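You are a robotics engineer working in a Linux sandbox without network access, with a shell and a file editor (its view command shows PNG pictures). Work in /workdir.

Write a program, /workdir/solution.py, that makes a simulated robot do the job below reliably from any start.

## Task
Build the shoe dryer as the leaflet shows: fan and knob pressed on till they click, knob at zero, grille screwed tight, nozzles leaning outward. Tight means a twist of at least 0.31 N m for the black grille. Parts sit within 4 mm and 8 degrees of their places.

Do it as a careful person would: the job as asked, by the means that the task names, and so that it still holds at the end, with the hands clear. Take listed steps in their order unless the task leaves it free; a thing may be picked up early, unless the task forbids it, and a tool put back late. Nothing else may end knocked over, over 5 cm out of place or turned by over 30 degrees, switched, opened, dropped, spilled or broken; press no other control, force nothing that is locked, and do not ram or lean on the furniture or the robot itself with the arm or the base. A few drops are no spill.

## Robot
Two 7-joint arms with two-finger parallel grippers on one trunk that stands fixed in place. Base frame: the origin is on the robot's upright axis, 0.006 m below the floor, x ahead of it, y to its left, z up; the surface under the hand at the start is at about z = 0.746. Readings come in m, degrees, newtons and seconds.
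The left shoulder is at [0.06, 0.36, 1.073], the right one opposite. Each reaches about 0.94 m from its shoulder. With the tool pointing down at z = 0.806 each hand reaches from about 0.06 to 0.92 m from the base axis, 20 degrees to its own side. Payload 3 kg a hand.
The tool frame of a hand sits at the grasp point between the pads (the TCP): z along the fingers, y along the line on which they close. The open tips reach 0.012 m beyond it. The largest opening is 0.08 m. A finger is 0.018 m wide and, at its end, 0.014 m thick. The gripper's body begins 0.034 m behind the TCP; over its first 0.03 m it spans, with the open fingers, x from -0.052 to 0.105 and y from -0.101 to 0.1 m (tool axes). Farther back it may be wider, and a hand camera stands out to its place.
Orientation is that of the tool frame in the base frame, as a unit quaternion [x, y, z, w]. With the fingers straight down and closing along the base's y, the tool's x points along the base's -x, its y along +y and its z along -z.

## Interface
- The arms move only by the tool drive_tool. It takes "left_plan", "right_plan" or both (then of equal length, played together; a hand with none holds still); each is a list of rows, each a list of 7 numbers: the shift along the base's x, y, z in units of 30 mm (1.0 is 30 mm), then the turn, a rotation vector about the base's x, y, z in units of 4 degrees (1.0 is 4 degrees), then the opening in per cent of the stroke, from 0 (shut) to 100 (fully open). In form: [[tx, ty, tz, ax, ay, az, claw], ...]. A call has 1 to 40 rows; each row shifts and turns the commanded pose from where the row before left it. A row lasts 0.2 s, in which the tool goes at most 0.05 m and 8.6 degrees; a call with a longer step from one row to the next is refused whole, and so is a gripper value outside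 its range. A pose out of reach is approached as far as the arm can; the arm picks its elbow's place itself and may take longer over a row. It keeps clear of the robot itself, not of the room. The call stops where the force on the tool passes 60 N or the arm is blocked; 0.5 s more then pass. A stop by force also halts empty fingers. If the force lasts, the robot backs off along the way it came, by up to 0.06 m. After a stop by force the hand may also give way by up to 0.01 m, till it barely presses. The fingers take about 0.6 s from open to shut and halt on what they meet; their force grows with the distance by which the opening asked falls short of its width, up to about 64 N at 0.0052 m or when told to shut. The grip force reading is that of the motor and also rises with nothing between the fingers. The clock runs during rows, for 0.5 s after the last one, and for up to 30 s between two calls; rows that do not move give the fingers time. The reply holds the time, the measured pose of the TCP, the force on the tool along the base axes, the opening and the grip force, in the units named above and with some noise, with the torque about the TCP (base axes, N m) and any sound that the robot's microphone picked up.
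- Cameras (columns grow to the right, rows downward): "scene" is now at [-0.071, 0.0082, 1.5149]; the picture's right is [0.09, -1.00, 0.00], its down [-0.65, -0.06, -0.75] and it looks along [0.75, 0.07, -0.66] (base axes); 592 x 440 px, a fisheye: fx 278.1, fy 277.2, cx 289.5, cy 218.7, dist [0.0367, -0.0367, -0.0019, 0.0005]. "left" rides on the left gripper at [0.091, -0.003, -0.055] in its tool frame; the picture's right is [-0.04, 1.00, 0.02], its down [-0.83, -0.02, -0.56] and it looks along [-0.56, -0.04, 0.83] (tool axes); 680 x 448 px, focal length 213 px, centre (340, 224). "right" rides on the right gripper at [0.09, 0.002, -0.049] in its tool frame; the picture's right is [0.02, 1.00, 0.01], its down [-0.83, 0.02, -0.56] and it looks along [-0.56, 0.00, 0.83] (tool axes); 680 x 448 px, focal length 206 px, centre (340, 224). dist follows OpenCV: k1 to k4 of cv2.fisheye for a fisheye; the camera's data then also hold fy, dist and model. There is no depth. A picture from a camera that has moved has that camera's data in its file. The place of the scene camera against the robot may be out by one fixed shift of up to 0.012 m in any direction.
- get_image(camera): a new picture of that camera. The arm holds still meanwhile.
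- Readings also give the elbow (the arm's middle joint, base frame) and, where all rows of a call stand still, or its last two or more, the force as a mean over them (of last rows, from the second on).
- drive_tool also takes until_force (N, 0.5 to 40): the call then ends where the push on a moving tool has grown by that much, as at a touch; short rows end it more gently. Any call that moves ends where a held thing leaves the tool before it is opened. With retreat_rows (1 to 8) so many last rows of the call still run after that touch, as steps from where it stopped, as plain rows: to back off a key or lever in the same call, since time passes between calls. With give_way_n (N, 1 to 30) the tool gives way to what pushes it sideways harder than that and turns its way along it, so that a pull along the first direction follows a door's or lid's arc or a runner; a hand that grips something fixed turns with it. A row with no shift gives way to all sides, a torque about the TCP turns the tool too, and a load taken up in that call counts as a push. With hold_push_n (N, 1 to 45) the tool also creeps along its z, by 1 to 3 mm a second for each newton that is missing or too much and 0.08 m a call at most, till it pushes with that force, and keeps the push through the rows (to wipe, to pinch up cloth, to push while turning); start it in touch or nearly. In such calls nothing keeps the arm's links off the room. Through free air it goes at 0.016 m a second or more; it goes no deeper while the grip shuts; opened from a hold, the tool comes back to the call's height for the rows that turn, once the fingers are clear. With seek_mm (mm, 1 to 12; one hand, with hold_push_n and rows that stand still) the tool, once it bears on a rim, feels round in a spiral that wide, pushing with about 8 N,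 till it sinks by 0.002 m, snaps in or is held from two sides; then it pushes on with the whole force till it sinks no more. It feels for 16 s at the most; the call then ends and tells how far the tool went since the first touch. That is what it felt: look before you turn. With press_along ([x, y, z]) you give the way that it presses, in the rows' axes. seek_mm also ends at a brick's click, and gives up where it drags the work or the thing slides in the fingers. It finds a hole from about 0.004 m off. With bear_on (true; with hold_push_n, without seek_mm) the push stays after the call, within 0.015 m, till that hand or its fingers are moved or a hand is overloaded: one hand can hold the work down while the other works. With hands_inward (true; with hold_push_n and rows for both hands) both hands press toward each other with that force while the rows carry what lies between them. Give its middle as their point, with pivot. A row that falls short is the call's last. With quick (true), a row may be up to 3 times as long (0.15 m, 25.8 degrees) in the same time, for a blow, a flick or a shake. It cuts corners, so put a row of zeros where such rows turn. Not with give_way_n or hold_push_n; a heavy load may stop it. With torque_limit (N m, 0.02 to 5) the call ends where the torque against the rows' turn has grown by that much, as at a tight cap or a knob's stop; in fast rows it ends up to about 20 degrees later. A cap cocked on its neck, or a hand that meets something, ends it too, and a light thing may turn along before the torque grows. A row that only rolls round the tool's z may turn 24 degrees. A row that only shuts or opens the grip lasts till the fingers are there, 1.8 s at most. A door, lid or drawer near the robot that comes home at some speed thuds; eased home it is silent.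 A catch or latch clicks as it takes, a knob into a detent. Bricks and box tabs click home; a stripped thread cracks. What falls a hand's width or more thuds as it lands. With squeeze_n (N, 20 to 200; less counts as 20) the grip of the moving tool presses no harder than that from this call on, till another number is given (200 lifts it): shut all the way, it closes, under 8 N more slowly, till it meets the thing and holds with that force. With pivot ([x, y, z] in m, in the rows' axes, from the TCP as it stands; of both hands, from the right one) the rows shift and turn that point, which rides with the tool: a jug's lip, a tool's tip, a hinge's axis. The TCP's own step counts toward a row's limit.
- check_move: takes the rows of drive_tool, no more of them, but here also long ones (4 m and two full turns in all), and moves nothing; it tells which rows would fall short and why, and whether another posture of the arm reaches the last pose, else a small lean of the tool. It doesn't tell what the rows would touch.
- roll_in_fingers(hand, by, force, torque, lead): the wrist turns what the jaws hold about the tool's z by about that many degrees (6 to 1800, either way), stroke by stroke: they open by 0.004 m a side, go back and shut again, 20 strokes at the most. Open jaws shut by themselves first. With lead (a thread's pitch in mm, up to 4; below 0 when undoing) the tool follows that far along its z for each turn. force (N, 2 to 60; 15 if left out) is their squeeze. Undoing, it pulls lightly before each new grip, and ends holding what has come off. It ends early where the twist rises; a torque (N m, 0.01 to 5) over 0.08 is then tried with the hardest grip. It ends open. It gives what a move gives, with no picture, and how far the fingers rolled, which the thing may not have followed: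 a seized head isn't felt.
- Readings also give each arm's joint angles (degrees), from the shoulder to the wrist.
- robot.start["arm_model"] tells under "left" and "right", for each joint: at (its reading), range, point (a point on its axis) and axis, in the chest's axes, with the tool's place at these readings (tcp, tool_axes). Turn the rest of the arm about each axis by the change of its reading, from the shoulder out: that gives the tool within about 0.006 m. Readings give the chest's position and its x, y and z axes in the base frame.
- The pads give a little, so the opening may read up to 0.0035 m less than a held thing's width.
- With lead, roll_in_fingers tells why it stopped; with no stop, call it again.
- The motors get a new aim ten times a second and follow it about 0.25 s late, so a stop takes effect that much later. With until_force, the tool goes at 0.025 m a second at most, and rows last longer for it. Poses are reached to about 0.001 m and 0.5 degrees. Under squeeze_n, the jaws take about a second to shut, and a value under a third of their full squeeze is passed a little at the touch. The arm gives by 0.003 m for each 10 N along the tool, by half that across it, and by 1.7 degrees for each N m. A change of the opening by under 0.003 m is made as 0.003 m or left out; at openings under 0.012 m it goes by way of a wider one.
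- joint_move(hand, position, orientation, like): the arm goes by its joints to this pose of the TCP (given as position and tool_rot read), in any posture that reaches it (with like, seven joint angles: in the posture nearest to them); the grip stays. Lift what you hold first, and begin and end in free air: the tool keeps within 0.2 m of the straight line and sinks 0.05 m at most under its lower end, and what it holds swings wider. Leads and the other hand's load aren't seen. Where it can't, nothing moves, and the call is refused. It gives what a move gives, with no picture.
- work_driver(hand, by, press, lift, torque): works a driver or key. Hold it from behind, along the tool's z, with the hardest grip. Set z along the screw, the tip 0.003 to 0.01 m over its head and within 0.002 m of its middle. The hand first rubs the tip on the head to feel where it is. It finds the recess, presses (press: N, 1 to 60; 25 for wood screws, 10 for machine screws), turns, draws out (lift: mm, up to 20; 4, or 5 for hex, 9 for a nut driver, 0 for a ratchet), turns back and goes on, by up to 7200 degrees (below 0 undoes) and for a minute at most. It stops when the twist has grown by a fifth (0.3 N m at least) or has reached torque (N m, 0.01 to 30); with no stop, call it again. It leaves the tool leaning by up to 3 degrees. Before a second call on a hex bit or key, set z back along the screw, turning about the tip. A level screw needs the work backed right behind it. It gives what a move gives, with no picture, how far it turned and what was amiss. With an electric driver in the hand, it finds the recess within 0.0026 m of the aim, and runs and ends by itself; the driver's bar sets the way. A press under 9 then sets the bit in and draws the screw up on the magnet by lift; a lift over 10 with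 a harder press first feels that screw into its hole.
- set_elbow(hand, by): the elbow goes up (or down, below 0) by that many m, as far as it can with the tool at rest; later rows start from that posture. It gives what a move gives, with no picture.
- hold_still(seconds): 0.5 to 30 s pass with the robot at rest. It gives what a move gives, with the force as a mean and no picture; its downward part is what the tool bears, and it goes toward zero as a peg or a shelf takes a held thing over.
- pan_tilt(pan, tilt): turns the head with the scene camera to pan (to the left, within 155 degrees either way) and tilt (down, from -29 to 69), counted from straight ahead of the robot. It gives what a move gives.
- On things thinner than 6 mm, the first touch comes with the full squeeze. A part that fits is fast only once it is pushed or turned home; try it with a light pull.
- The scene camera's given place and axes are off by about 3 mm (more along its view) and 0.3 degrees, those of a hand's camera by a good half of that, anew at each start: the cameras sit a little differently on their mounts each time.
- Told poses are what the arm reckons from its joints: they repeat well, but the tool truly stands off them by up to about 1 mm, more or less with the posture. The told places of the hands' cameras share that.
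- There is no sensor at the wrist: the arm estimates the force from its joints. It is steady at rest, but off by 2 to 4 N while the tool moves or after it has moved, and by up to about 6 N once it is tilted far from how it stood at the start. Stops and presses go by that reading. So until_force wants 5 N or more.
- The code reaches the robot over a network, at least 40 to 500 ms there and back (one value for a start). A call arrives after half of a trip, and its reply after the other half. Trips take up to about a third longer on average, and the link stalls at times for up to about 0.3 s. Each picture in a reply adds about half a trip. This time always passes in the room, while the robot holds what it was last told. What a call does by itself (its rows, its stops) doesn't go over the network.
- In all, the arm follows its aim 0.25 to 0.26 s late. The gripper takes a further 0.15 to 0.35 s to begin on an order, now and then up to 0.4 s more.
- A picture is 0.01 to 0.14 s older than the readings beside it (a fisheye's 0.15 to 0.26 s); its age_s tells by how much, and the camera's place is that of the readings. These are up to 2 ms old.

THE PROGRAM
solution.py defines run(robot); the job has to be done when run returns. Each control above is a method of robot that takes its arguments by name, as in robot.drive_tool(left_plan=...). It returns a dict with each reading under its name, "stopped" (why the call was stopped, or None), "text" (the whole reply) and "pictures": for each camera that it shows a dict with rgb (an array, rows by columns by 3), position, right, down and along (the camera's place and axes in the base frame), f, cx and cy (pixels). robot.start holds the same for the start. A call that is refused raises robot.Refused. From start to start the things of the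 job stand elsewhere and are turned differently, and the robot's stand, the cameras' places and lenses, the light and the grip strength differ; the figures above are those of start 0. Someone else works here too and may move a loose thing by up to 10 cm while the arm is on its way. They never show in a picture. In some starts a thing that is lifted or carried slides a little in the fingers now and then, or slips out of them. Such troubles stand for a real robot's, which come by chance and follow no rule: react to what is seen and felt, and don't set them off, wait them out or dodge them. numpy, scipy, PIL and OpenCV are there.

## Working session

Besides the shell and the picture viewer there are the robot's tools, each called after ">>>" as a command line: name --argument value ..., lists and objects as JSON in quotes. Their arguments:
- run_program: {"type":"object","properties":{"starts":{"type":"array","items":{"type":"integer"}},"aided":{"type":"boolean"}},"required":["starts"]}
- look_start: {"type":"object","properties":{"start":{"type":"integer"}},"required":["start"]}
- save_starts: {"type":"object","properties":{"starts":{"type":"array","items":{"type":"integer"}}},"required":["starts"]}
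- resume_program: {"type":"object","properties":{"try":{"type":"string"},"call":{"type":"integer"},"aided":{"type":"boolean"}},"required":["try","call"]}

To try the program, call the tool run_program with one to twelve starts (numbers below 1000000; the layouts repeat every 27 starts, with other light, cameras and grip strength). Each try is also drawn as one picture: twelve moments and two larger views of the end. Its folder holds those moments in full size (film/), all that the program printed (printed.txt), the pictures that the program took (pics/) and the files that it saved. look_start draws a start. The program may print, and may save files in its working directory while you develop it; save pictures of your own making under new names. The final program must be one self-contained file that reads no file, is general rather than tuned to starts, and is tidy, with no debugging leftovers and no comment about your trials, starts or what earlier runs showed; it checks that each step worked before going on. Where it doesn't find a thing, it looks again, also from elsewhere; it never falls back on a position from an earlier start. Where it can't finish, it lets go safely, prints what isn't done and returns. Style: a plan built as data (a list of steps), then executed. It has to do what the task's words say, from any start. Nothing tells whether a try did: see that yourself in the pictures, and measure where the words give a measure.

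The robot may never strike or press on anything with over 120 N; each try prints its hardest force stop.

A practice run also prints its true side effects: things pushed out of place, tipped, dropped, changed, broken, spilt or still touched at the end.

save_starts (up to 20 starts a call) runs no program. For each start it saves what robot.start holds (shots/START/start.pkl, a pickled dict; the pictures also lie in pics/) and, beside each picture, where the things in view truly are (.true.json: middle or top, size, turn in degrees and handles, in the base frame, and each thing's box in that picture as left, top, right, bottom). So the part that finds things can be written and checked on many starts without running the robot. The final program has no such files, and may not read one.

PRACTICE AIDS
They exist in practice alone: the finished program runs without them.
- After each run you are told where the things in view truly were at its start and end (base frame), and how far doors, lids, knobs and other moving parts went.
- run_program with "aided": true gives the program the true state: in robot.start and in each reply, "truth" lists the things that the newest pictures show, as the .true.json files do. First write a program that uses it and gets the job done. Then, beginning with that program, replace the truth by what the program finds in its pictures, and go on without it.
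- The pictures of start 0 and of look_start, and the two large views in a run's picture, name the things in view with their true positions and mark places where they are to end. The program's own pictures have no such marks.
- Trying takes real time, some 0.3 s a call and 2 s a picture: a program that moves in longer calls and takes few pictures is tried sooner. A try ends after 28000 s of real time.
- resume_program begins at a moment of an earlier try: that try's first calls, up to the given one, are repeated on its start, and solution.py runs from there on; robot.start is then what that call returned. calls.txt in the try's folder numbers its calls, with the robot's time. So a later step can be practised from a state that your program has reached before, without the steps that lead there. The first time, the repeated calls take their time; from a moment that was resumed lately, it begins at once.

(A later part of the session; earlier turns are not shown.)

```bash
cd /workdir; ls; ls dev; ls runs | tail -30; cat dev/build.sh; wc -l src/*.py; nproc
```

```text
dev
pics
runs
shots
solution.py
solution_069.py
src
src_bak_058
src_bak_062
src_bak_063
src_bak_066
src_bak_067
src_bak_069
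src_bak_077
src_bak_083
start0
view
am21.py
base9.pkl
build.sh
cam.py
ck.py
col.pkl
col.py
ct.py
det.py
dr.py
dt.py
dt0.pkl
dt1.pkl
e.py
e1.py
ed.py
ends
ev.py
exp0.py
fitbase.py
fitlib.py
fitnoz.py
fitparts.py
g0.py
g1.py
hook.py
ins.py
k1.py
kin.py
kn.py
leaf.py
lf.py
lf2.py
lg.sh
lib0.py
lie.py
lifts
ly.py
main.py
mk0.py
mk1.py
mk2.py
mk3.py
mk4.py
na.py
onesurvey.py
peek.py
r.py
rank.py
rf.py
rp.py
rs.sh
sd.py
sheet.py
slip.py
sv.py
sv2.py
sv3.py
t1.py
t10.py
t11.py
t12.py
t13.py
t14.py
t15.py
t153.py
t155.py
t161.py
t2.py
t3.py
t4.py
t5.py
t6.py
t7.py
t8.py
t9.py
tr.py
truths.py
tw.py
util.py
v.py
why.py
x1.py
x2.py
x3.py
081_start239
081_start240
081_start241
081_start242
081_start243
082_start233
082_start234
082_start241
082_start243
083_start218
083_start219
083_start220
083_start244
083_start253
083_start258
083_start260
083_start266
083_start268
083_start271
083_start287
083_start295
084_start221
085_start260
085_start268
085_start295
086_start295
087_start295
088_start295
089_start295
090_start260
#!/bin/sh
cd /workdir; cat src/p[0-9].py > dev/main.py
if [ "$1" = final ]; then cp dev/main.py solution.py; elif [ -n "$1" ]; then cat dev/main.py dev/hook.py > solution.py; [ "$1" != hook ] && cat dev/$1.py >> solution.py; fi; true
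   317 src/p1.py
   394 src/p2.py
   292 src/p3.py
  1004 src/p4.py
  2007 total
2
```

```bash
cd /workdir; cp -r src src_bak_090; dev/build.sh final; wc -l solution.py; cat src/p3.py
```

```text
2007 solution.py


# ------------------------------------------------------------------------------------------------------ the arms

SIDE = {"left": 1, "right": -1}
OTHER = {"left": "right", "right": "left"}
DOWN = turn(y=180)
UPPER_ARM, FOREARM, WRIST = (82.5, 0, 316), (-82.5, 0, 384), (-88, 0, 207)
# Joints 1, 2, 4, 5, 6 and 7, all counted right-handed; joint 3 stays at zero. The limits keep clear of singular postures.
LIMITS = {"left": np.array([(-95, -60, 36, -150, 15, -112), (95, 92, 165, 150, 165, 202)]),
          "right": np.array([(-95, -60, 36, -150, 15, -202), (95, 92, 165, 150, 165, 112)])}
# Boxes in the tool frame: a finger from its pad outward; the body, the camera and the wrist.
FINGER = np.array([((-9, 0, -7), (9, 14, 12)), ((-10, 3, -20), (10, 20, -7)), ((-11, 9, -34), (11, 27, -18))])
BODY = np.array([((-21, -101, -60), (21, 101, -34)), ((-31, -102, -100), (31, 102, -55)),
                 ((-52, -17, -78), (-21, 17, -35)), ((21, -10, -100), (76, 10, -48)), ((76, -22, -85), (106, 22, -39)),
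                 ((-46, -46, -260), (46, 46, -100))])
PLATE = np.array([((-45, 60, -180), (45, 120, 40))])  # the forearm's inner side, in the frame of joint 5


def shoulder(hand):
    return np.array([60, 360 * SIDE[hand], 1073])


def parked(hand, home):
    """Where a hand waits while the other one works on a base that stands at home."""
    return shift(340, SIDE[hand] * (310 + max(0, SIDE[hand] * home[1, 3])), 1090) @ DOWN


def links(hand, joints):
    """The frames of the elbow, the wrist and the tool."""
    q = np.moveaxis(joints, -1, 0)
    elbow = shift(*shoulder(hand)) @ turn(z=q[0]) @ turn(y=q[1]) @ shift(*UPPER_ARM)
    wrist = elbow @ turn(y=q[2]) @ shift(*FOREARM)
    return elbow, wrist, wrist @ turn(z=q[3]) @ turn(y=q[4]) @ shift(*WRIST) @ turn(z=q[5])


def posture(hand, poses):
    """Joint angles that bring the tool to these poses, or as near as may be, and the strain: infinite out of reach."""
    upper, fore, along = norm(UPPER_ARM), norm(FOREARM), poses[..., :3, 2]
    upper_slant, fore_slant = (np.arctan2(link[0], link[2]) for link in (UPPER_ARM, FOREARM))
    low, high = LIMITS[hand]
    flange = poses[..., :3, 3] - WRIST[2] * along - shoulder(hand)
    wrist = flange * 0.87
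    for _ in range(12):
        span = norm(wrist, axis=-1)
        bend = np.arccos(np.clip((span ** 2 - upper ** 2 - fore ** 2) / (2 * upper * fore), -1, 0.99))
        swing = np.arctan2(wrist[..., 1], wrist[..., 0])
        lift = np.arccos(wrist[..., 2] / span) - np.arctan2(fore * np.sin(bend), upper + fore * np.cos(bend))
        pitch = lift + bend - fore_slant
        forearm = np.stack([np.sin(pitch) * np.cos(swing), np.sin(pitch) * np.sin(swing), np.cos(pitch)], -1)
        aside = forearm - (forearm * along).sum(-1, keepdims=True) * along
        miss = flange + WRIST[0] * aside / (norm(aside, axis=-1, keepdims=True) + 1e-9) - wrist
        wrist = wrist + 0.8 * miss
    hinge = np.stack([-np.sin(swing), np.cos(swing), 0 * swing], -1)
    rest = np.stack([np.cross(hinge, forearm), hinge, forearm], -2) @ poses[..., :3, :3]
    joints = np.degrees(np.stack([swing, lift - upper_slant, bend + upper_slant - fore_slant,
                                  np.arctan2(rest[..., 1, 2], rest[..., 0, 2]), np.arccos(np.clip(rest[..., 2, 2], -1, 1)),
                                  np.arctan2(rest[..., 2, 1], -rest[..., 2, 0])], -1))
    middle = (low + high) / 2
    joints = (joints - middle + 180) % 360 - 180 + middle
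    room = np.minimum(joints - low, high - joints)
    strain = (ramp(room, 25, 0) ** 2).sum(-1) + 0.002 * abs(joints[..., 5]) + 0.003 * abs(joints[..., 3])
    return joints, np.where((room.min(-1) > 0) & (norm(miss, axis=-1) < 1), strain, np.inf)


def box_points(boxes, spacing):
    points = []
    for low, high in boxes:
        grid = lattice(*(np.linspace(a, b, int(np.ceil((b - a) / spacing)) + 1) for a, b in zip(low, high)))
        points.append(grid[((grid == low) | (grid == high)).sum(1) > 1])
    return np.concatenate(points)


FINGER_POINTS, BODY_POINTS, PLATE_POINTS = box_points(FINGER, 10), box_points(BODY, 22), box_points(PLATE, 45)


def finger_points(opening):
    one = FINGER_POINTS + np.multiply.outer(opening, (0, 0.5, 0))[..., None, :]
    return np.concatenate([one, one * (1, -1, 1)], -2)


def plate_points(hand, joints):
    return moved(links(hand, joints)[1] @ turn(z=joints[..., 3]), PLATE_POINTS * (1, -SIDE[hand], 1))


def raised(tool, height):
    """The tool so much higher, by the way that leaves alone what is between its open pads."""
    up = (0, 0, 1) - tool[..., :3, 1] * tool[..., 2:3, 1]
    return shift(*(height * up / np.maximum(up[..., 2:], 0.5)).T) @ tool


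def gaps_to_gripper(points, opening):
    """How near points in the tool frame come to the fingers and to the rest of the gripper."""
    def gap(boxes, spots):
        return np.min([np.maximum(low - spots, spots - high).max(-1).min(-1) for low, high in boxes], 0)

    folded = points.copy()
    folded[..., 1] = abs(points[..., 1]) - opening / 2
    return gap(FINGER, folded), gap(BODY, points)


class Terrain:
    """The height of the table and of the things on it, as maps widened by several margins."""
    CORNER, CELL, SIZE = np.array([0, -900]), 2, (700, 1000)

    def __init__(self, things, table, bumps=(), home=np.eye(4)):
        self.home = home
        heights = np.full(self.SIZE, table, np.float32)
        for points in [*(moved(thing.pose, thing.shape.skin) for thing in things), *bumps]:
            np.maximum.at(heights, self.cells(points), points[:, 2])
        self.maps = {margin: cv2.dilate(heights, cv2.getStructuringElement(cv2.MORPH_ELLIPSE, (margin + 1,) * 2))
                     for margin in (2, 6, 12, 24)}
        self.maps[60] = cv2.dilate(self.maps[24], np.ones((31, 31)))

    def swept(self):
        """The terrain as it stands in the way of hands that come together from the sides."""
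        other = copy(self)
        other.maps = {margin: cv2.dilate(heights, np.ones((21, 161))) for margin, heights in self.maps.items()}
        return other

    def cells(self, points):
        return tuple(np.clip(((points[..., k] - self.CORNER[k]) / self.CELL).astype(int), 0, self.SIZE[k] - 1) for k in (0, 1))

    def headroom(self, points, margin):
        return (points[..., 2] - self.maps[margin][self.cells(points)]).min(-1)

    def arm_headroom(self, hand, joints):
        axis = moved(links(hand, joints)[1], -np.linspace(0, FOREARM, 9))
        return np.minimum(self.headroom(axis, 60) - 65, self.headroom(plate_points(hand, joints), 24))

    def lowest_of_arm(self, hand, pose):
        """Where the forearm has most likely touched something, with the tool at this pose."""
        points = plate_points(hand, posture(hand, pose)[0])[:, None]
        return points[self.headroom(points, 60).argmin()] + (0, 0, 20)

    def has_room(self, hand, joints):
        """Whether the wrist can rise past the other hand and keeps within the table's width, beyond which nothing is known."""
        _, wrist, tool = links(hand, joints)
        points = np.stack([link[..., :3, 3] for link in (wrist, tool @ shift(z=-WRIST[2]))], -2)
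        apart = norm(np.maximum(points - parked(OTHER[hand], self.home)[:3, 3] - (0, 0, 70), (-np.inf, -np.inf, 0)), axis=-1)
        return ((abs(moved(inv(self.home), points)[..., 1]) < 640) & (apart > 200)).all(-1)

    def cost(self, hand, poses, openings):
        """How awkward it is for the hand to stand at these poses with open fingers; infinite where it can't."""
        joints, cost = posture(hand, poses)
        for some in np.array_split(np.flatnonzero(cost < np.inf), len(poses) // 2000 + 1):
            if len(some):
                fingers, body = (np.hstack([moved(poses[some], points), moved(raised(poses[some], 25), points[..., ::3, :])])
                                 for points in (finger_points(openings[some]), BODY_POINTS))
                arm = self.arm_headroom(hand, joints[some])
                free = ((self.headroom(fingers, 2) > 0.5) & (self.headroom(body, 6) > 3) & (arm > 0)
                        & self.has_room(hand, joints[some]))
                tight = (1.5 * ramp(self.headroom(fingers, 6), 2, 0) + 0.5 * ramp(self.headroom(fingers, 12), 2, 0)
                         + ramp(self.headroom(body, 12), 12, 3) + 0.5 * ramp(self.headroom(body, 24), 15, 3)
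                         + 2 * ramp(arm, 20, 0))
                cost[some] += np.where(free, tight + 3 * abs(poses[some, 2, 1]), np.inf)
        return cost

    def lifted(self, hand, poses, points):
        """The poses of a path, raised in one arch to carry the arm and these points of the tool frame over everything."""
        height, arm = poses[:, 2, 3], self.arm_headroom(hand, posture(hand, poses)[0])
        lack = np.maximum(25 - self.headroom(moved(poses, points), 24), 10 - arm)
        needed = cv2.dilate(height + np.maximum(lack, 0), np.ones((3, 1)))[:, 0]
        needed = np.minimum(np.maximum.accumulate(needed), np.maximum.accumulate(needed[::-1])[::-1])
        return within_reach(hand, shift(z=needed - height) @ poses)

    def path(self, hand, start, goal, points, loaded):
        """Tool poses along which the joints go evenly. A load goes round in front of tall things, to stay low."""
        first, last = posture(hand, np.array([start, goal]))[0]
        count = int(max(abs(last - first) / (2, 2, 2, 5, 5, 8))) + 2
        poses = links(hand, np.linspace(first, last, max(count, 20 * loaded)))[2]
        poses[0], poses[-1] = start, goal
        paths = {0: self.lifted(hand, poses, points)}
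        for depth in (60, 110, 160) * loaded:
            path = self.lifted(hand, shift(x=-depth * np.sin(np.linspace(0, np.pi, len(poses)))) @ poses, points)
            joints, strain = posture(hand, path[1:-1])
            if strain.max() < np.inf and self.has_room(hand, joints).all() and (inv(self.home) @ path)[:, 0, 3].min() > -200:
                paths[depth] = path
        return paths[min(paths, key=lambda depth: paths[depth][:, 2, 3].mean() + paths[depth][:, 2, 3].max() + depth / 4)]


def within_reach(hand, poses):
    """The poses, drawn in toward the shoulder where the arm is too short."""
    return links(hand, posture(hand, poses)[0])[2]


# ---------------------------------------------------------------------------------------------- grips and routes

def pokes(part):
    """Tool poses, upright and leaning every way, in which the shut fingertips rest on top of the part."""
    skin = moved(part.pose, part.shape.skin)
    crest = skin[np.argmax(skin[:, 2] - 0.25 * norm(skin[:, :2] - part.middle[:2], axis=1))]
    about, lean = lattice(range(0, 360, 15), (-30, -15, 0, 15, 30, 45, 60)).T
    return shift(*crest) @ turn(z=about) @ turn(y=180 + lean) @ shift(9 * np.sign(lean), 0, -12)


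class Grips:
    """All the ways to hold a shape: the tool's pose in the shape's frame, the width held and how poor a hold it is."""
    SLACK = 9

    def __init__(self, shape):
        found = []
        for place, width, beyond, turns, poorness in shape.kind.holds:
            for vector, tilt in product(turns, range(-170, 190, 10 if len(turns) > 2 else 5)):
                pose = shift(*np.multiply(place, shape.scale)) @ turn(*vector) @ turn(y=180 + tilt) @ shift(z=beyond - 12)
                fingers, body = gaps_to_gripper(moved(inv(pose), shape.skin[:1500]), width * shape.scale + 3)
                if fingers > -1 and body > 3:
                    lean = angle(pose[:3, 2], DOWN[:3, 2])
                    found.append((pose, width * shape.scale, poorness, (lean / 40) ** 2 + lean / 20 + max(0, pose[2, 0])))
        self.poses, self.widths, self.poorness, self.askew = map(np.array, zip(*found))
        self.openings = self.widths + self.SLACK
        self.shape, self.clashes = shape, {}

    def costs(self, places, terrain, allowed):
        """The cost of each grip for each hand with the shape at each of these poses, where allowed(hand, tools)."""
        tools = np.asarray(places)[:, None] @ self.poses
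        costs = np.full((len(places), 2, len(self.poses)), np.inf)
        for k, hand in enumerate(HANDS):
            place, grip = np.nonzero(allowed(hand, tools))
            costs[place, k, grip] = terrain.cost(hand, tools[place, grip], self.openings[grip])
        return costs

    def clash(self, taken):
        """For each grip, how much it is in the way of the other hand at the grip taken."""
        if taken not in self.clashes:
            others = inv(self.poses[taken]) @ self.poses
            tips, knuckles = gaps_to_gripper(moved(others, finger_points(self.openings)), self.openings[taken])
            bodies = np.min([knuckles, *gaps_to_gripper(moved(others, BODY_POINTS), self.openings[taken])], 0)
            self.clashes[taken] = np.where((tips > 6) & (bodies > 15), ramp(tips, 20, 6) + 2 * ramp(bodies, 45, 15), np.inf)
        return self.clashes[taken]


def from_above(hand, tools):
    return (tools[..., 2, 2] < -0.25) & (abs(tools[..., 2, 1]) < 0.7)


def from_own_side(hand, tools):
    return (SIDE[hand] * tools[..., 1, 2] < -0.35) & (tools[..., 2, 2] < 0.1) & (tools[..., 0, 2] > -0.3)


@dataclass(frozen=True)
class Move:
    action: str        # pick, set_down, hand_over, insert, draw, drag or rake
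    hand: str
    grip: int
    place: np.ndarray  # the part's pose


class Router:
    """Works back from a part's seats to the cheapest chain of moves that brings a loose part there."""

    def __init__(self, grips, action, seats, terrain):
        self.grips, self.terrain = grips, terrain
        costs = grips.costs(seats, terrain, from_above) + grips.askew + grips.poorness
        self.cost = costs.min(0)
        self.chain = {(h, g): [Move(action, HANDS[h], g, seats[s])] for (h, g), s in np.ndenumerate(costs.argmin(0))}

    def by_table(self, places, costs):
        """Yields the cost and the chain for each grip from which the part can be set down and picked anew."""
        onward = (costs + self.cost).reshape(len(places), -1).min(1)
        total = costs + onward[:, None, None] + 0.3 * self.grips.askew + 4
        for (h, g), p in np.ndenumerate(total.argmin(0)):
            yield h, g, total[p, h, g], [Move("set_down", HANDS[h], g, places[p])]

    def by_air(self, places, costs):
        """Yields the cost and the chain for each grip from which the other hand can take the part."""
        for taker, hand in enumerate(HANDS):
            onward = costs[:, taker] + self.cost[taker]
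            for taken in np.argsort(onward.min(0))[:40]:
                total = costs[:, 1 - taker] + onward[:, taken, None] + self.grips.clash(taken) + 5
                for g in np.flatnonzero(total.min(0) < np.inf):
                    p = total[:, g].argmin()
                    yield 1 - taker, g, total[p, g], [Move("hand_over", hand, taken, places[p]), *self.chain[taker, taken]]

    def extend(self, table, air):
        """Allows one more change of grip, at the given places and costs on the table and in the air."""
        for h, g, cost, chain in [*self.by_table(*table), *self.by_air(*air)]:
            if cost + self.grips.poorness[g] < self.cost[h, g]:
                self.cost[h, g], self.chain[h, g] = cost + self.grips.poorness[g], chain

    def route(self, parts, picks, on_table, in_air):
        """The part to take, of those with the costs picks, and its moves; None where there is no way."""
        stations = None
        for limit in (6, 14, np.inf):
            total = picks + self.cost
            if total.min() < limit:
                p, h, g = np.unravel_index(total.argmin(), total.shape)
                return parts[p], [Move("pick", HANDS[h], g, parts[p].pose), *self.chain[h, g]]
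            stations = stations or [(on_table, self.grips.costs(on_table, self.terrain, from_above)),
                                    (in_air, self.grips.costs(in_air, self.terrain.swept(), from_own_side))]
            self.extend(*stations)
        return None
```

```bash
cd /workdir; sed -n 1,400p src/p4.py
```

```text
# ----------------------------------------------------------------------------------------------------- the robot

LEANT, STRUCK, SHORT = "the arm touched something", "passed its limit", "out of reach"
DROPPED = "the part has left the fingers"


class Rig:
    """The robot's controls in terms of poses."""

    def __init__(self, robot):
        self.robot, self.reading = robot, robot.start
        self.mounts = {hand: np.eye(4) for hand in HANDS}
        self.asked = {hand: self.opening(hand) for hand in HANDS}
        self.aim = {hand: self.pose(hand) for hand in HANDS}  # the commanded pose, which the measured one wavers about
        self.idle = {hand: np.zeros(3) for hand in HANDS}     # what the force reads without a touch
        self.clicked = False

    def call(self, control, **arguments):
        try:
            reply = getattr(self.robot, control)(**arguments)
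        except self.robot.Refused as refusal:
            raise Setback(f"{control} was refused: {refusal}") from refusal
        self.reading = {**self.reading, **reply}
        heard = reply["text"].partition("heard:")[2].partition("\n")[0]
        self.clicked |= "snap" in heard or "click" in heard
        return reply

    def pose(self, hand):
        return tool_pose(self.reading, hand)

    def height(self, hand, pose):
        """How far the tool stands above a pose."""
        return self.pose(hand)[2, 3] - pose[2, 3]

    def opening(self, hand):
        return self.reading[hand + "_gripper_width"] * 1000

    def force(self, hand):
        return np.array(self.reading[hand + "_contact_force"])

    def look(self, hand):
        return View(hand, self.call("get_image", camera=hand)["pictures"][hand], self.reading, self.mounts)

    def play(self, hand, changes, **options):
        """Drives the tool by rows of shifts and turns. Returns why it was stopped or fell short, if it did."""
        claw = float(min(100, self.asked[hand] / 0.8))
        rows = [[*map(float, change / np.repeat((30, 4), 3)), claw] for change in changes]
        for first in range(0, len(rows), 40):
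            reply = self.call("drive_tool", **{hand + "_plan": rows[first:first + 40]}, **options)
            lag = way(self.pose(hand), reduce(nudged, changes[first:first + 40], self.aim[hand]))
            self.aim[hand] = nudged(self.pose(hand), 0.75 * lag * (not reply["stopped"] and norm(lag) < 2))
            if "left the tool" in reply["text"]:
                self.call("hold_still", seconds=1)
                if not self.asked[hand] and self.opening(hand) < 5:
                    raise Setback(DROPPED)
            if "leant on" in reply["text"]:
                return LEANT
            if reply["stopped"] or (SHORT in reply["text"] and norm(lag) > 5):
                return reply["stopped"] or SHORT
        return None

    def drive(self, hand, *poses, pace=40, **options):
        """Drives the tool through the poses at so many mm a row."""
        poses = np.array([self.aim[hand], *poses])
        legs = way(poses[:-1], poses[1:])
        times = np.cumsum([0, *np.maximum(norm(legs[:, :3], axis=1) / pace, norm(legs[:, 3:], axis=1) / 8) + 1e-6])
        at = np.interp(np.linspace(0, times[-1], int(times[-1]) + 2), times, np.arange(len(poses)))
        leg = np.minimum(at.astype(int), len(legs) - 1)
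        stops = nudged(poses[leg], legs[leg] * (at - leg)[:, None])
        return self.play(hand, way(stops[:-1], stops[1:]), **options)

    def reach(self, hand, pose, pace=20, within=1.1):
        """Goes straight to a pose through free air, and makes up for what the arm falls short of it."""
        for tried in range(3):
            miss = way(self.pose(hand), pose)
            if norm(miss * np.repeat((1, 1.5), 3)) < within:
                return
            if tried and -self.force(hand) @ miss[:3] > 12 * norm(miss[:3]):
                raise Setback(f"the {hand} hand has met something")
            stopped = self.drive(hand, pose, pace=pace)
            if stopped == LEANT or stopped and norm(way(self.pose(hand), pose)) > 4 + within:
                raise Setback(f"the {hand} arm stopped: {stopped}")

    def lower(self, hand, pose, force=6):
        """Goes down to a pose till the tool touches something. Returns how far above the pose it stands."""
        self.idle[hand] = self.force(hand)
        if self.drive(hand, pose, pace=5, until_force=force) == LEANT:
            raise Setback(LEANT)
        return self.height(hand, pose)

    def weigh(self, hand):
        """The mean force on the tool at rest."""
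        self.call("hold_still", seconds=1)
        return self.force(hand)

    def push(self, hand, force, rows=3, **options):
        force = float(force + self.idle[hand][2])
        return self.play(hand, np.zeros((rows, 6)), hold_push_n=force, press_along=[0, 0, -1], **options)

    def twist(self, hand, by, torque):
        """Turns clockwise under a push. Returns whether the torque ended the turn."""
        rows = np.tile((0, 0, 0, 0, 0, -1.6), (int(by / 1.6) + 1, 1))
        return "torque" in (self.play(hand, rows, hold_push_n=20, torque_limit=torque) or "")

    def bear(self, hand, force):
        """Goes from a touch to a push of so many newtons straight down, or back to a touch. Returns the change asked for."""
        total = np.zeros(6)
        for _ in range(6):
            excess = self.force(hand) - self.idle[hand] - (0, 0, force)
            if norm(excess) < 3 or (not force and excess[2] < 2):
                break
            change = np.append(np.clip(excess * (0.08, 0.08, 0.26), -5, 12), (0, 0, 0))
            self.play(hand, [change])
            total += change
        return total

    def grip(self, hand, opening):
        self.asked[hand] = opening
        self.play(hand, np.zeros((1, 6)))

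    def raise_elbow(self, hand):
        """Swings the elbow back up if it has strayed to a side."""
        top = links(hand, posture(hand, self.pose(hand))[0])[0][:3, 3]
        stray = top - np.multiply(self.reading[hand + "_elbow"], 1000)
        if norm(stray) > 70 and stray[2] > 10:
            self.call("set_elbow", hand=hand, by=float(stray[2] / 1000))

    def straighten(self, hand, pose):
        """Goes by the joints to a pose close by, with the elbow right on top."""
        self.call("joint_move", hand=hand, position=(pose[:3, 3] / 1000).tolist(),
                  orientation=Rotation.from_matrix(pose[:3, :3]).as_quat().tolist(),
                  like=np.insert(posture(hand, pose)[0], 2, 0).tolist())
        self.aim[hand] = self.pose(hand)

    def travel(self, hand, goal, terrain, load=(), within=2):
        """Goes up, over the terrain and down to the goal. load: points of what the hand holds, in the tool frame."""
        points = np.concatenate([finger_points(self.opening(hand)), finger_points(self.asked[hand]), BODY_POINTS, *load])
        path = terrain.path(hand, self.pose(hand), goal, points, bool(load))
        if terrain.headroom(moved(self.pose(hand), points), 24) < 10:
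            self.drive(hand, path[0], pace=25)
        for stretch in np.array_split(path, len(path) // 14 + 1):
            stopped = self.drive(hand, *stretch)
            self.raise_elbow(hand)
            if stopped and norm(way(self.pose(hand), stretch[-1])) > 15:
                raise Setback(f"the {hand} arm stopped: {stopped}")
        self.reach(hand, within_reach(hand, goal), pace=30, within=within)


# -------------------------------------------------------------------------------------------- what is on the table

BOARD = 8    # the thickness of the boards that most parts stand on
SURE = 0.33  # the likeness from which a thing counts as seen
# Where a hand looks at first: from the base ahead and to its own side, the tool's turn and tilt, and its distance.
SURVEY = ((0, 30, 70, 15, 230), (-20, 0, -20, -25, 230), (0, 60, -125, 0, 220),
          (20, 330, -85, 12, 290), (20, 330, 0, 15, 290), (40, 330, 60, 0, 280))


class Scene:
    """Finds the base, the leaflet and the parts, and keeps track of them."""

    def __init__(self, rig):
        self.rig, self.base, self.leaflet = rig, None, None
        self.table = 741.0
        self.home = np.eye(4)  # under the base as it was found, with x along that of its axes which leads ahead
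        self.shapes, self.loose, self.seated = {}, [], {}
        self.bumps = []      # where the fingers have met something that was not seen
        self.astray = False  # whether the base has left its place, so that the dryer may stand anywhere

    def things(self, *without):
        return [t for t in (self.base, self.leaflet, *self.loose, *self.seated.values()) if t and t not in without]

    def terrain(self, *without, plus=(), level=None):
        level = max(thing.top for thing in self.things()) if self.astray else level or self.table
        return Terrain([*self.things(*without), *plus], level, self.bumps, self.home)

    def seat(self, step, about=0):
        return self.base.pose @ shift(*np.multiply(step.seat, self.base.shape.scale)) @ turn(z=about)

    def seats(self, step):
        """All the poses in which the step's part sits as the leaflet shows."""
        shape, seats = self.shapes[step.kind], self.seat(step, step.turns)
        return np.concatenate([seats, seats @ shape.about_middle(turn(*OVERTURNED))]) if shape.kind.reversible else seats

    def carriers(self, step):
        """The base and any part that the step's part goes onto, which is taken to stand square till a picture tells."""
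        found = [self.base]
        for below in PLAN:
            if below.name == step.onto:
                part = self.seated[below.name]
                part.pose = min(self.seats(below), key=lambda seat: norm(way(seat, part.pose)))
                found.append(part)
        return found

    def free_places(self, parts, aside):
        """Poses in which such parts rest on the bare table in front of the base, about so far to either side."""
        shape, rests = parts[0].shape, []
        for pose in [*turn(*np.transpose(shape.kind.rests[:3] + (OVERTURNED,) * shape.kind.reversible)),
                     *(shift(*-part.pose[:3, 3]) @ part.pose for part in map(levelled, parts) if not propped(part))]:
            rests += [pose] * all(angle(pose[2], rest[2]) > 15 for rest in rests)
        if shape.middle[2] < 0.6 * shape.radius and abs(parts[0].pose[2, 2]) < 0.8:  # a squat part rights itself from a lean
            rests += [leaning(parts[0].pose, 40), leaning(parts[0].pose, 90), turn(40)]
        turned = (turn(z=np.arange(0, 360, 30))[:, None] @ rests).reshape(-1, 4, 4) @ shift(*-shape.middle)
        turned = shift(z=self.table - moved(turned, shape.corners)[..., 2].min(1)) @ turned
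        spots = lattice(range(-300, -200, 30), range(-180, 181, 30), 0)
        cost = abs(abs(spots[:, 1]) - aside) + 3 * np.maximum(abs(spots[:, 1]) + spots[:, 0] + 120, 0)
        spots = moved(self.home, spots) * (1, 1, 0)
        taken = np.concatenate([moved(t.pose, t.shape.skin[:500]) for t in self.things()] + self.bumps) * (1, 1, 0)
        cost += 600 * ramp(cKDTree(taken).query(spots)[0], 140, 30) ** 2 + 0.2 * abs(spots[:, 1])
        return (shift(*spots[np.argsort(cost)[:2]].T)[:, None] @ turned).reshape(-1, 4, 4)

    def missing(self):
        wanted = [step.kind for step in PLAN if step.name not in self.seated]
        return [kind for kind in KINDS for _ in range(wanted.count(kind) - sum(t.shape.name == kind for t in self.loose))]

    def fly(self, hand, pose):
        """Takes an empty hand to a pose, high enough for things that have not been found if the arm can rise so far."""
        try:
            self.rig.travel(hand, pose, self.terrain(level=self.table + 150), within=15)
        except Setback as setback:
            if SHORT not in str(setback) or not self.shapes:
                raise
            self.rig.travel(hand, pose, self.terrain(), within=15)

    def park(self, hand):
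        pose = parked(hand, self.home)
        if norm(way(self.rig.pose(hand), pose)) > 30:
            self.fly(hand, pose @ turn(z=posture(hand, self.rig.pose(hand))[0][5] - posture(hand, pose)[0][5]))
            self.rig.straighten(hand, pose)

    def look_at(self, hand, x, y, about, tilt, distance):
        """A picture of a spot on the table from as near to the given viewpoint as the hand can get."""
        self.park(OTHER[hand])
        inward, up, turned = lattice(np.linspace(-0.6, 0.6, 49), range(0, 200, 20), (-40, -20, 0, 20, 40)).T
        spots = (x, y) + np.outer(inward, shoulder(hand)[:2] - (x, y))
        poses = shift(*spots.T, self.table + up) @ turn(z=about + turned) @ turn(y=180 - tilt) @ shift(z=-distance)
        (joints, strain), terrain = posture(hand, poses), self.terrain()
        points = moved(poses, np.concatenate([finger_points(80)[::4], BODY_POINTS]))
        clearance = np.minimum(terrain.headroom(points, 60), terrain.arm_headroom(hand, joints))
        free = (clearance > 30) & terrain.has_room(hand, joints) & (poses[:, 0, 3] > 340)
        cost = np.where(free, strain + 15 * abs(inward) + 0.02 * up + 0.05 * abs(turned), np.inf)
        if cost.min() < np.inf:
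            self.rig.asked[hand] = 80
            self.fly(hand, poses[cost.argmin()])
        return self.rig.look(hand)

    def plausible(self, thing):
        """Whether a thing can be there: the leaflet behind the base, a part on the table or the base and clear of the leaflet."""
        if thing.shape.name in ("base", "leaflet"):
            return not self.base or moved(inv(thing.pose), self.base.middle)[0, 0] < -130

        def within(pose, middle, reach):
            return (abs(moved(inv(pose), thing.middle)[0, :2] - middle) < reach).all()

        high, walls = thing.foot > self.table + 30, np.multiply((118, 108), self.base.shape.scale)
        return (within(self.home, (-35, 0), (415, 650)) and within(self.base.pose, 0, 130 if high else walls) == high
                and not (self.leaflet and within(self.leaflet.pose, (210, 0), (200, 225))))

    def search(self, shape, views, area, levels, spread=(3, 3, 3, 4, 4, 10), anyhow=False, rounds=3):
        """The thing of this shape, not yet known, that the views show best; None if they show none."""
        known, found = self.things(), [(0, None)]
        for count in range(rounds + 2 * anyhow):
            if max(score for score, _ in found) < 1.6 * SURE:
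                guesses = list(filter(self.plausible, sightings(shape, views, known, area, levels, count >= rounds)))
                fits = [recognise(guess, views, known, spread) for guess in guesses[:10 if count == 1 else 4]]
                found += [(score, thing) for score, thing in fits if self.plausible(thing)]
        score, thing = max(found, key=lambda pair: pair[0])
        return thing if score > SURE * (0.7 if shape.name == "base" else 1) else None

    def find_leaflet(self, views):
        (x, y, _), before, self.leaflet = self.base.middle, self.leaflet, None
        self.leaflet = self.search(Shape("leaflet", 1), views, ((x + 100, x + 550), (y - 500, y + 700)), [self.table + 7],
                                   (14, 14, 2, 0.3, 0.3, 4), rounds=6) or before

    def overview(self):
        """Finds the base and the leaflet roughly, from high above the near side of the table."""
        for hand in HANDS:
            self.rig.drive(hand, shift(z=max(0, 1100 - self.rig.pose(hand)[2, 3])) @ self.rig.pose(hand))
        for ahead, aside in ((480, 220), (540, 300), (430, 170), (520, 180)):
            for hand in HANDS:
                self.fly(hand, shift(ahead, aside * SIDE[hand], 1130) @ turn(y=168))
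            views, self.base, self.leaflet = [self.rig.look(hand) for hand in HANDS], None, None
            base = self.search(Shape("base", 0.96), views, ((350, 1000), (-500, 600)), [self.table], (8, 8, 6, 0, 0, 8))
            if base:
                self.base = measured_anew(base, views)
                self.table = self.base.pose[2, 3]
                self.find_leaflet(views)
            if self.leaflet:
                return
        if not self.base:
            raise Setback("the base is not to be seen")

    def survey(self):
        """Looks over the whole table, measures the base and the cameras, and finds the parts."""
        self.loose = []
        self.overview()
        x, y, _ = self.base.middle
        self.home = max(self.base.pose @ turn(z=(0, 90, 180, 270)), key=lambda pose: pose[0, 0])
        views = [self.look_at(hand, x + ahead, y + aside * SIDE[hand], about * SIDE[hand], tilt, distance)
                 for hand in HANDS for ahead, aside, about, tilt, distance in SURVEY]
        self.base = calibrate(as_marked(measured_anew(self.base, views), views, [], lambda twin: 0), views, [])
        above = [view for view in views if abs(view.tool[1, 3] - y) < 180]
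        if any((likeness(self.base, [view], []) or 1) < 0.15 for view in above):
            raise Setback("the pictures do not agree on the base")
        self.shapes = {kind: Shape(kind, self.base.shape.scale) for kind in KINDS}
        self.table = self.base.pose[2, 3]
        self.find_leaflet(views)
        self.find_missing(views, ((x - 350, x + 400), (y - 650, y + 650)))
        self.base = calibrate(self.base, views, self.loose)
        self.table = self.base.pose[2, 3]

    def find_missing(self, views, area, anyhow=False):
        """Adds the parts that the views show; anyhow: also those that lie askew or on the base."""
        levels = [self.table, self.table + BOARD, self.table + 60 * self.base.shape.scale][:2 + anyhow]
        for kind in self.missing():
            thing = self.search(self.shapes[kind], views, area, levels, anyhow=anyhow)
            if thing:
                self.loose.append(thing)

    def look_around(self, spot, step=None, anyhow=False, hand=None):
        """Looks at a spot from three sides and brings up to date what is known of the things around it."""
        x, y = spot[:2]
        hand = hand or ("left" if y > 0 else "right")
        views = [self.look_at(hand, x, y, about * SIDE[hand], 12, RANDOM.uniform(210, 280))
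                 for about in RANDOM.uniform(-105, -65) + np.array([0, 75, 150])]
        if step and step.kind in self.missing() and norm(self.seat(step)[:2, 3] - (x, y)) < 140:
            self.find_seated(step, views)
        for thing in self.things(self.leaflet):
            distance = norm(thing.middle[:2] - (x, y))
            least = SURE * (0.55 if thing not in self.loose else 1.6 if distance < 20 else 0.9)
            if distance < 200 and not self.follow(thing, views, [], least):
                self.lose(thing, views)
        self.find_missing(views, ((x - 250, x + 250), (y - 250, y + 250)), anyhow)

    def lose(self, thing, views):
        """Forgets a part that is not seen, unless another one covers it. The base is looked for nearby."""
        covered = [step.onto for step in PLAN if step.name in self.seated] + ["fan", "filter", "grille"] * ("grille" in self.seated)
        if thing is self.base:
            (x, y, _), seated = thing.middle, self.seated
            self.base, self.seated = None, {}
            found = self.search(thing.shape, views, ((x - 200, x + 200), (y - 200, y + 200)), [thing.foot], (8, 8, 1, 0, 0, 8))
            self.base, self.seated = thing, seated
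            if found:
                self.put(thing, found.pose)
        elif thing not in map(self.seated.get, covered):
            self.loose = [t for t in self.loose if t is not thing]
            self.seated = {name: t for name, t in self.seated.items() if t is not thing}

    def find_seated(self, step, views):
        """Takes the step's part as seated if the views show it in its seat."""
        guess = Thing(self.shapes[step.kind], self.seat(step, step.turns[0]))
        score, thing = recognise(guess, views, self.things(), (1, 1, 3, 1, 1, 5))
        if score > SURE and norm(thing.middle[:2] - guess.middle[:2]) < 4:
            self.seated.setdefault(step.name, thing)

    def put(self, thing, pose):
        if thing is self.base:
            self.astray = False
            for seated in self.seated.values():
                seated.pose = pose @ inv(thing.pose) @ seated.pose
        thing.pose = pose

    def follow(self, thing, views, held, least):
        """Corrects the pose of a thing by a little. False where the views don't show it there."""
        others, anchor = [*self.things(thing), *held], None
        if thing is self.base:
            spread = (3, 3, 0.3, 0.01, 0.01, 2)
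        elif thing in self.loose:
            spread = (2.5, 2.5, 0.6, 0.3, 0.3, 4)
        else:
            spread, anchor = (0.4, 0.4, 2, 0.6, 0.6, 2), thing.pose @ shift(z=thing.shape.middle[2] * (1 - thing.pose[2, 2]))
        again = fit(thing, views, others, spread, anchor)
        score = likeness(again, views, others, coloured=0.5 * (thing in self.loose or thing.foot > self.base.top))
        if score is not None and score > least:
            self.put(thing, again.pose)
        return score is None or score > least


# ------------------------------------------------------------------------------------------------------- the job

STROKE = 80  # of a rake


class Job:
    """Carries out the steps of the plan."""

    def __init__(self, robot):
        self.rig = Rig(robot)
        self.scene = Scene(self.rig)
        self.grips, self.done, self.setbacks = {}, set(), dict.fromkeys(PLAN, 0)
        self.holder = None   # the hand that holds a part
        self.held = None     # that part, with its pose in the tool frame
        self.picked = None   # the same part as it stood before
        self.concern = None  # the spot to look at after a setback
        self.aside = []      # the things that have been put out of the way, each with the action
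        self.unseen = []     # the kinds of part that the last search did not find
        self.sunk = 0        # how far the thread has drawn its part down

    def run(self):
```

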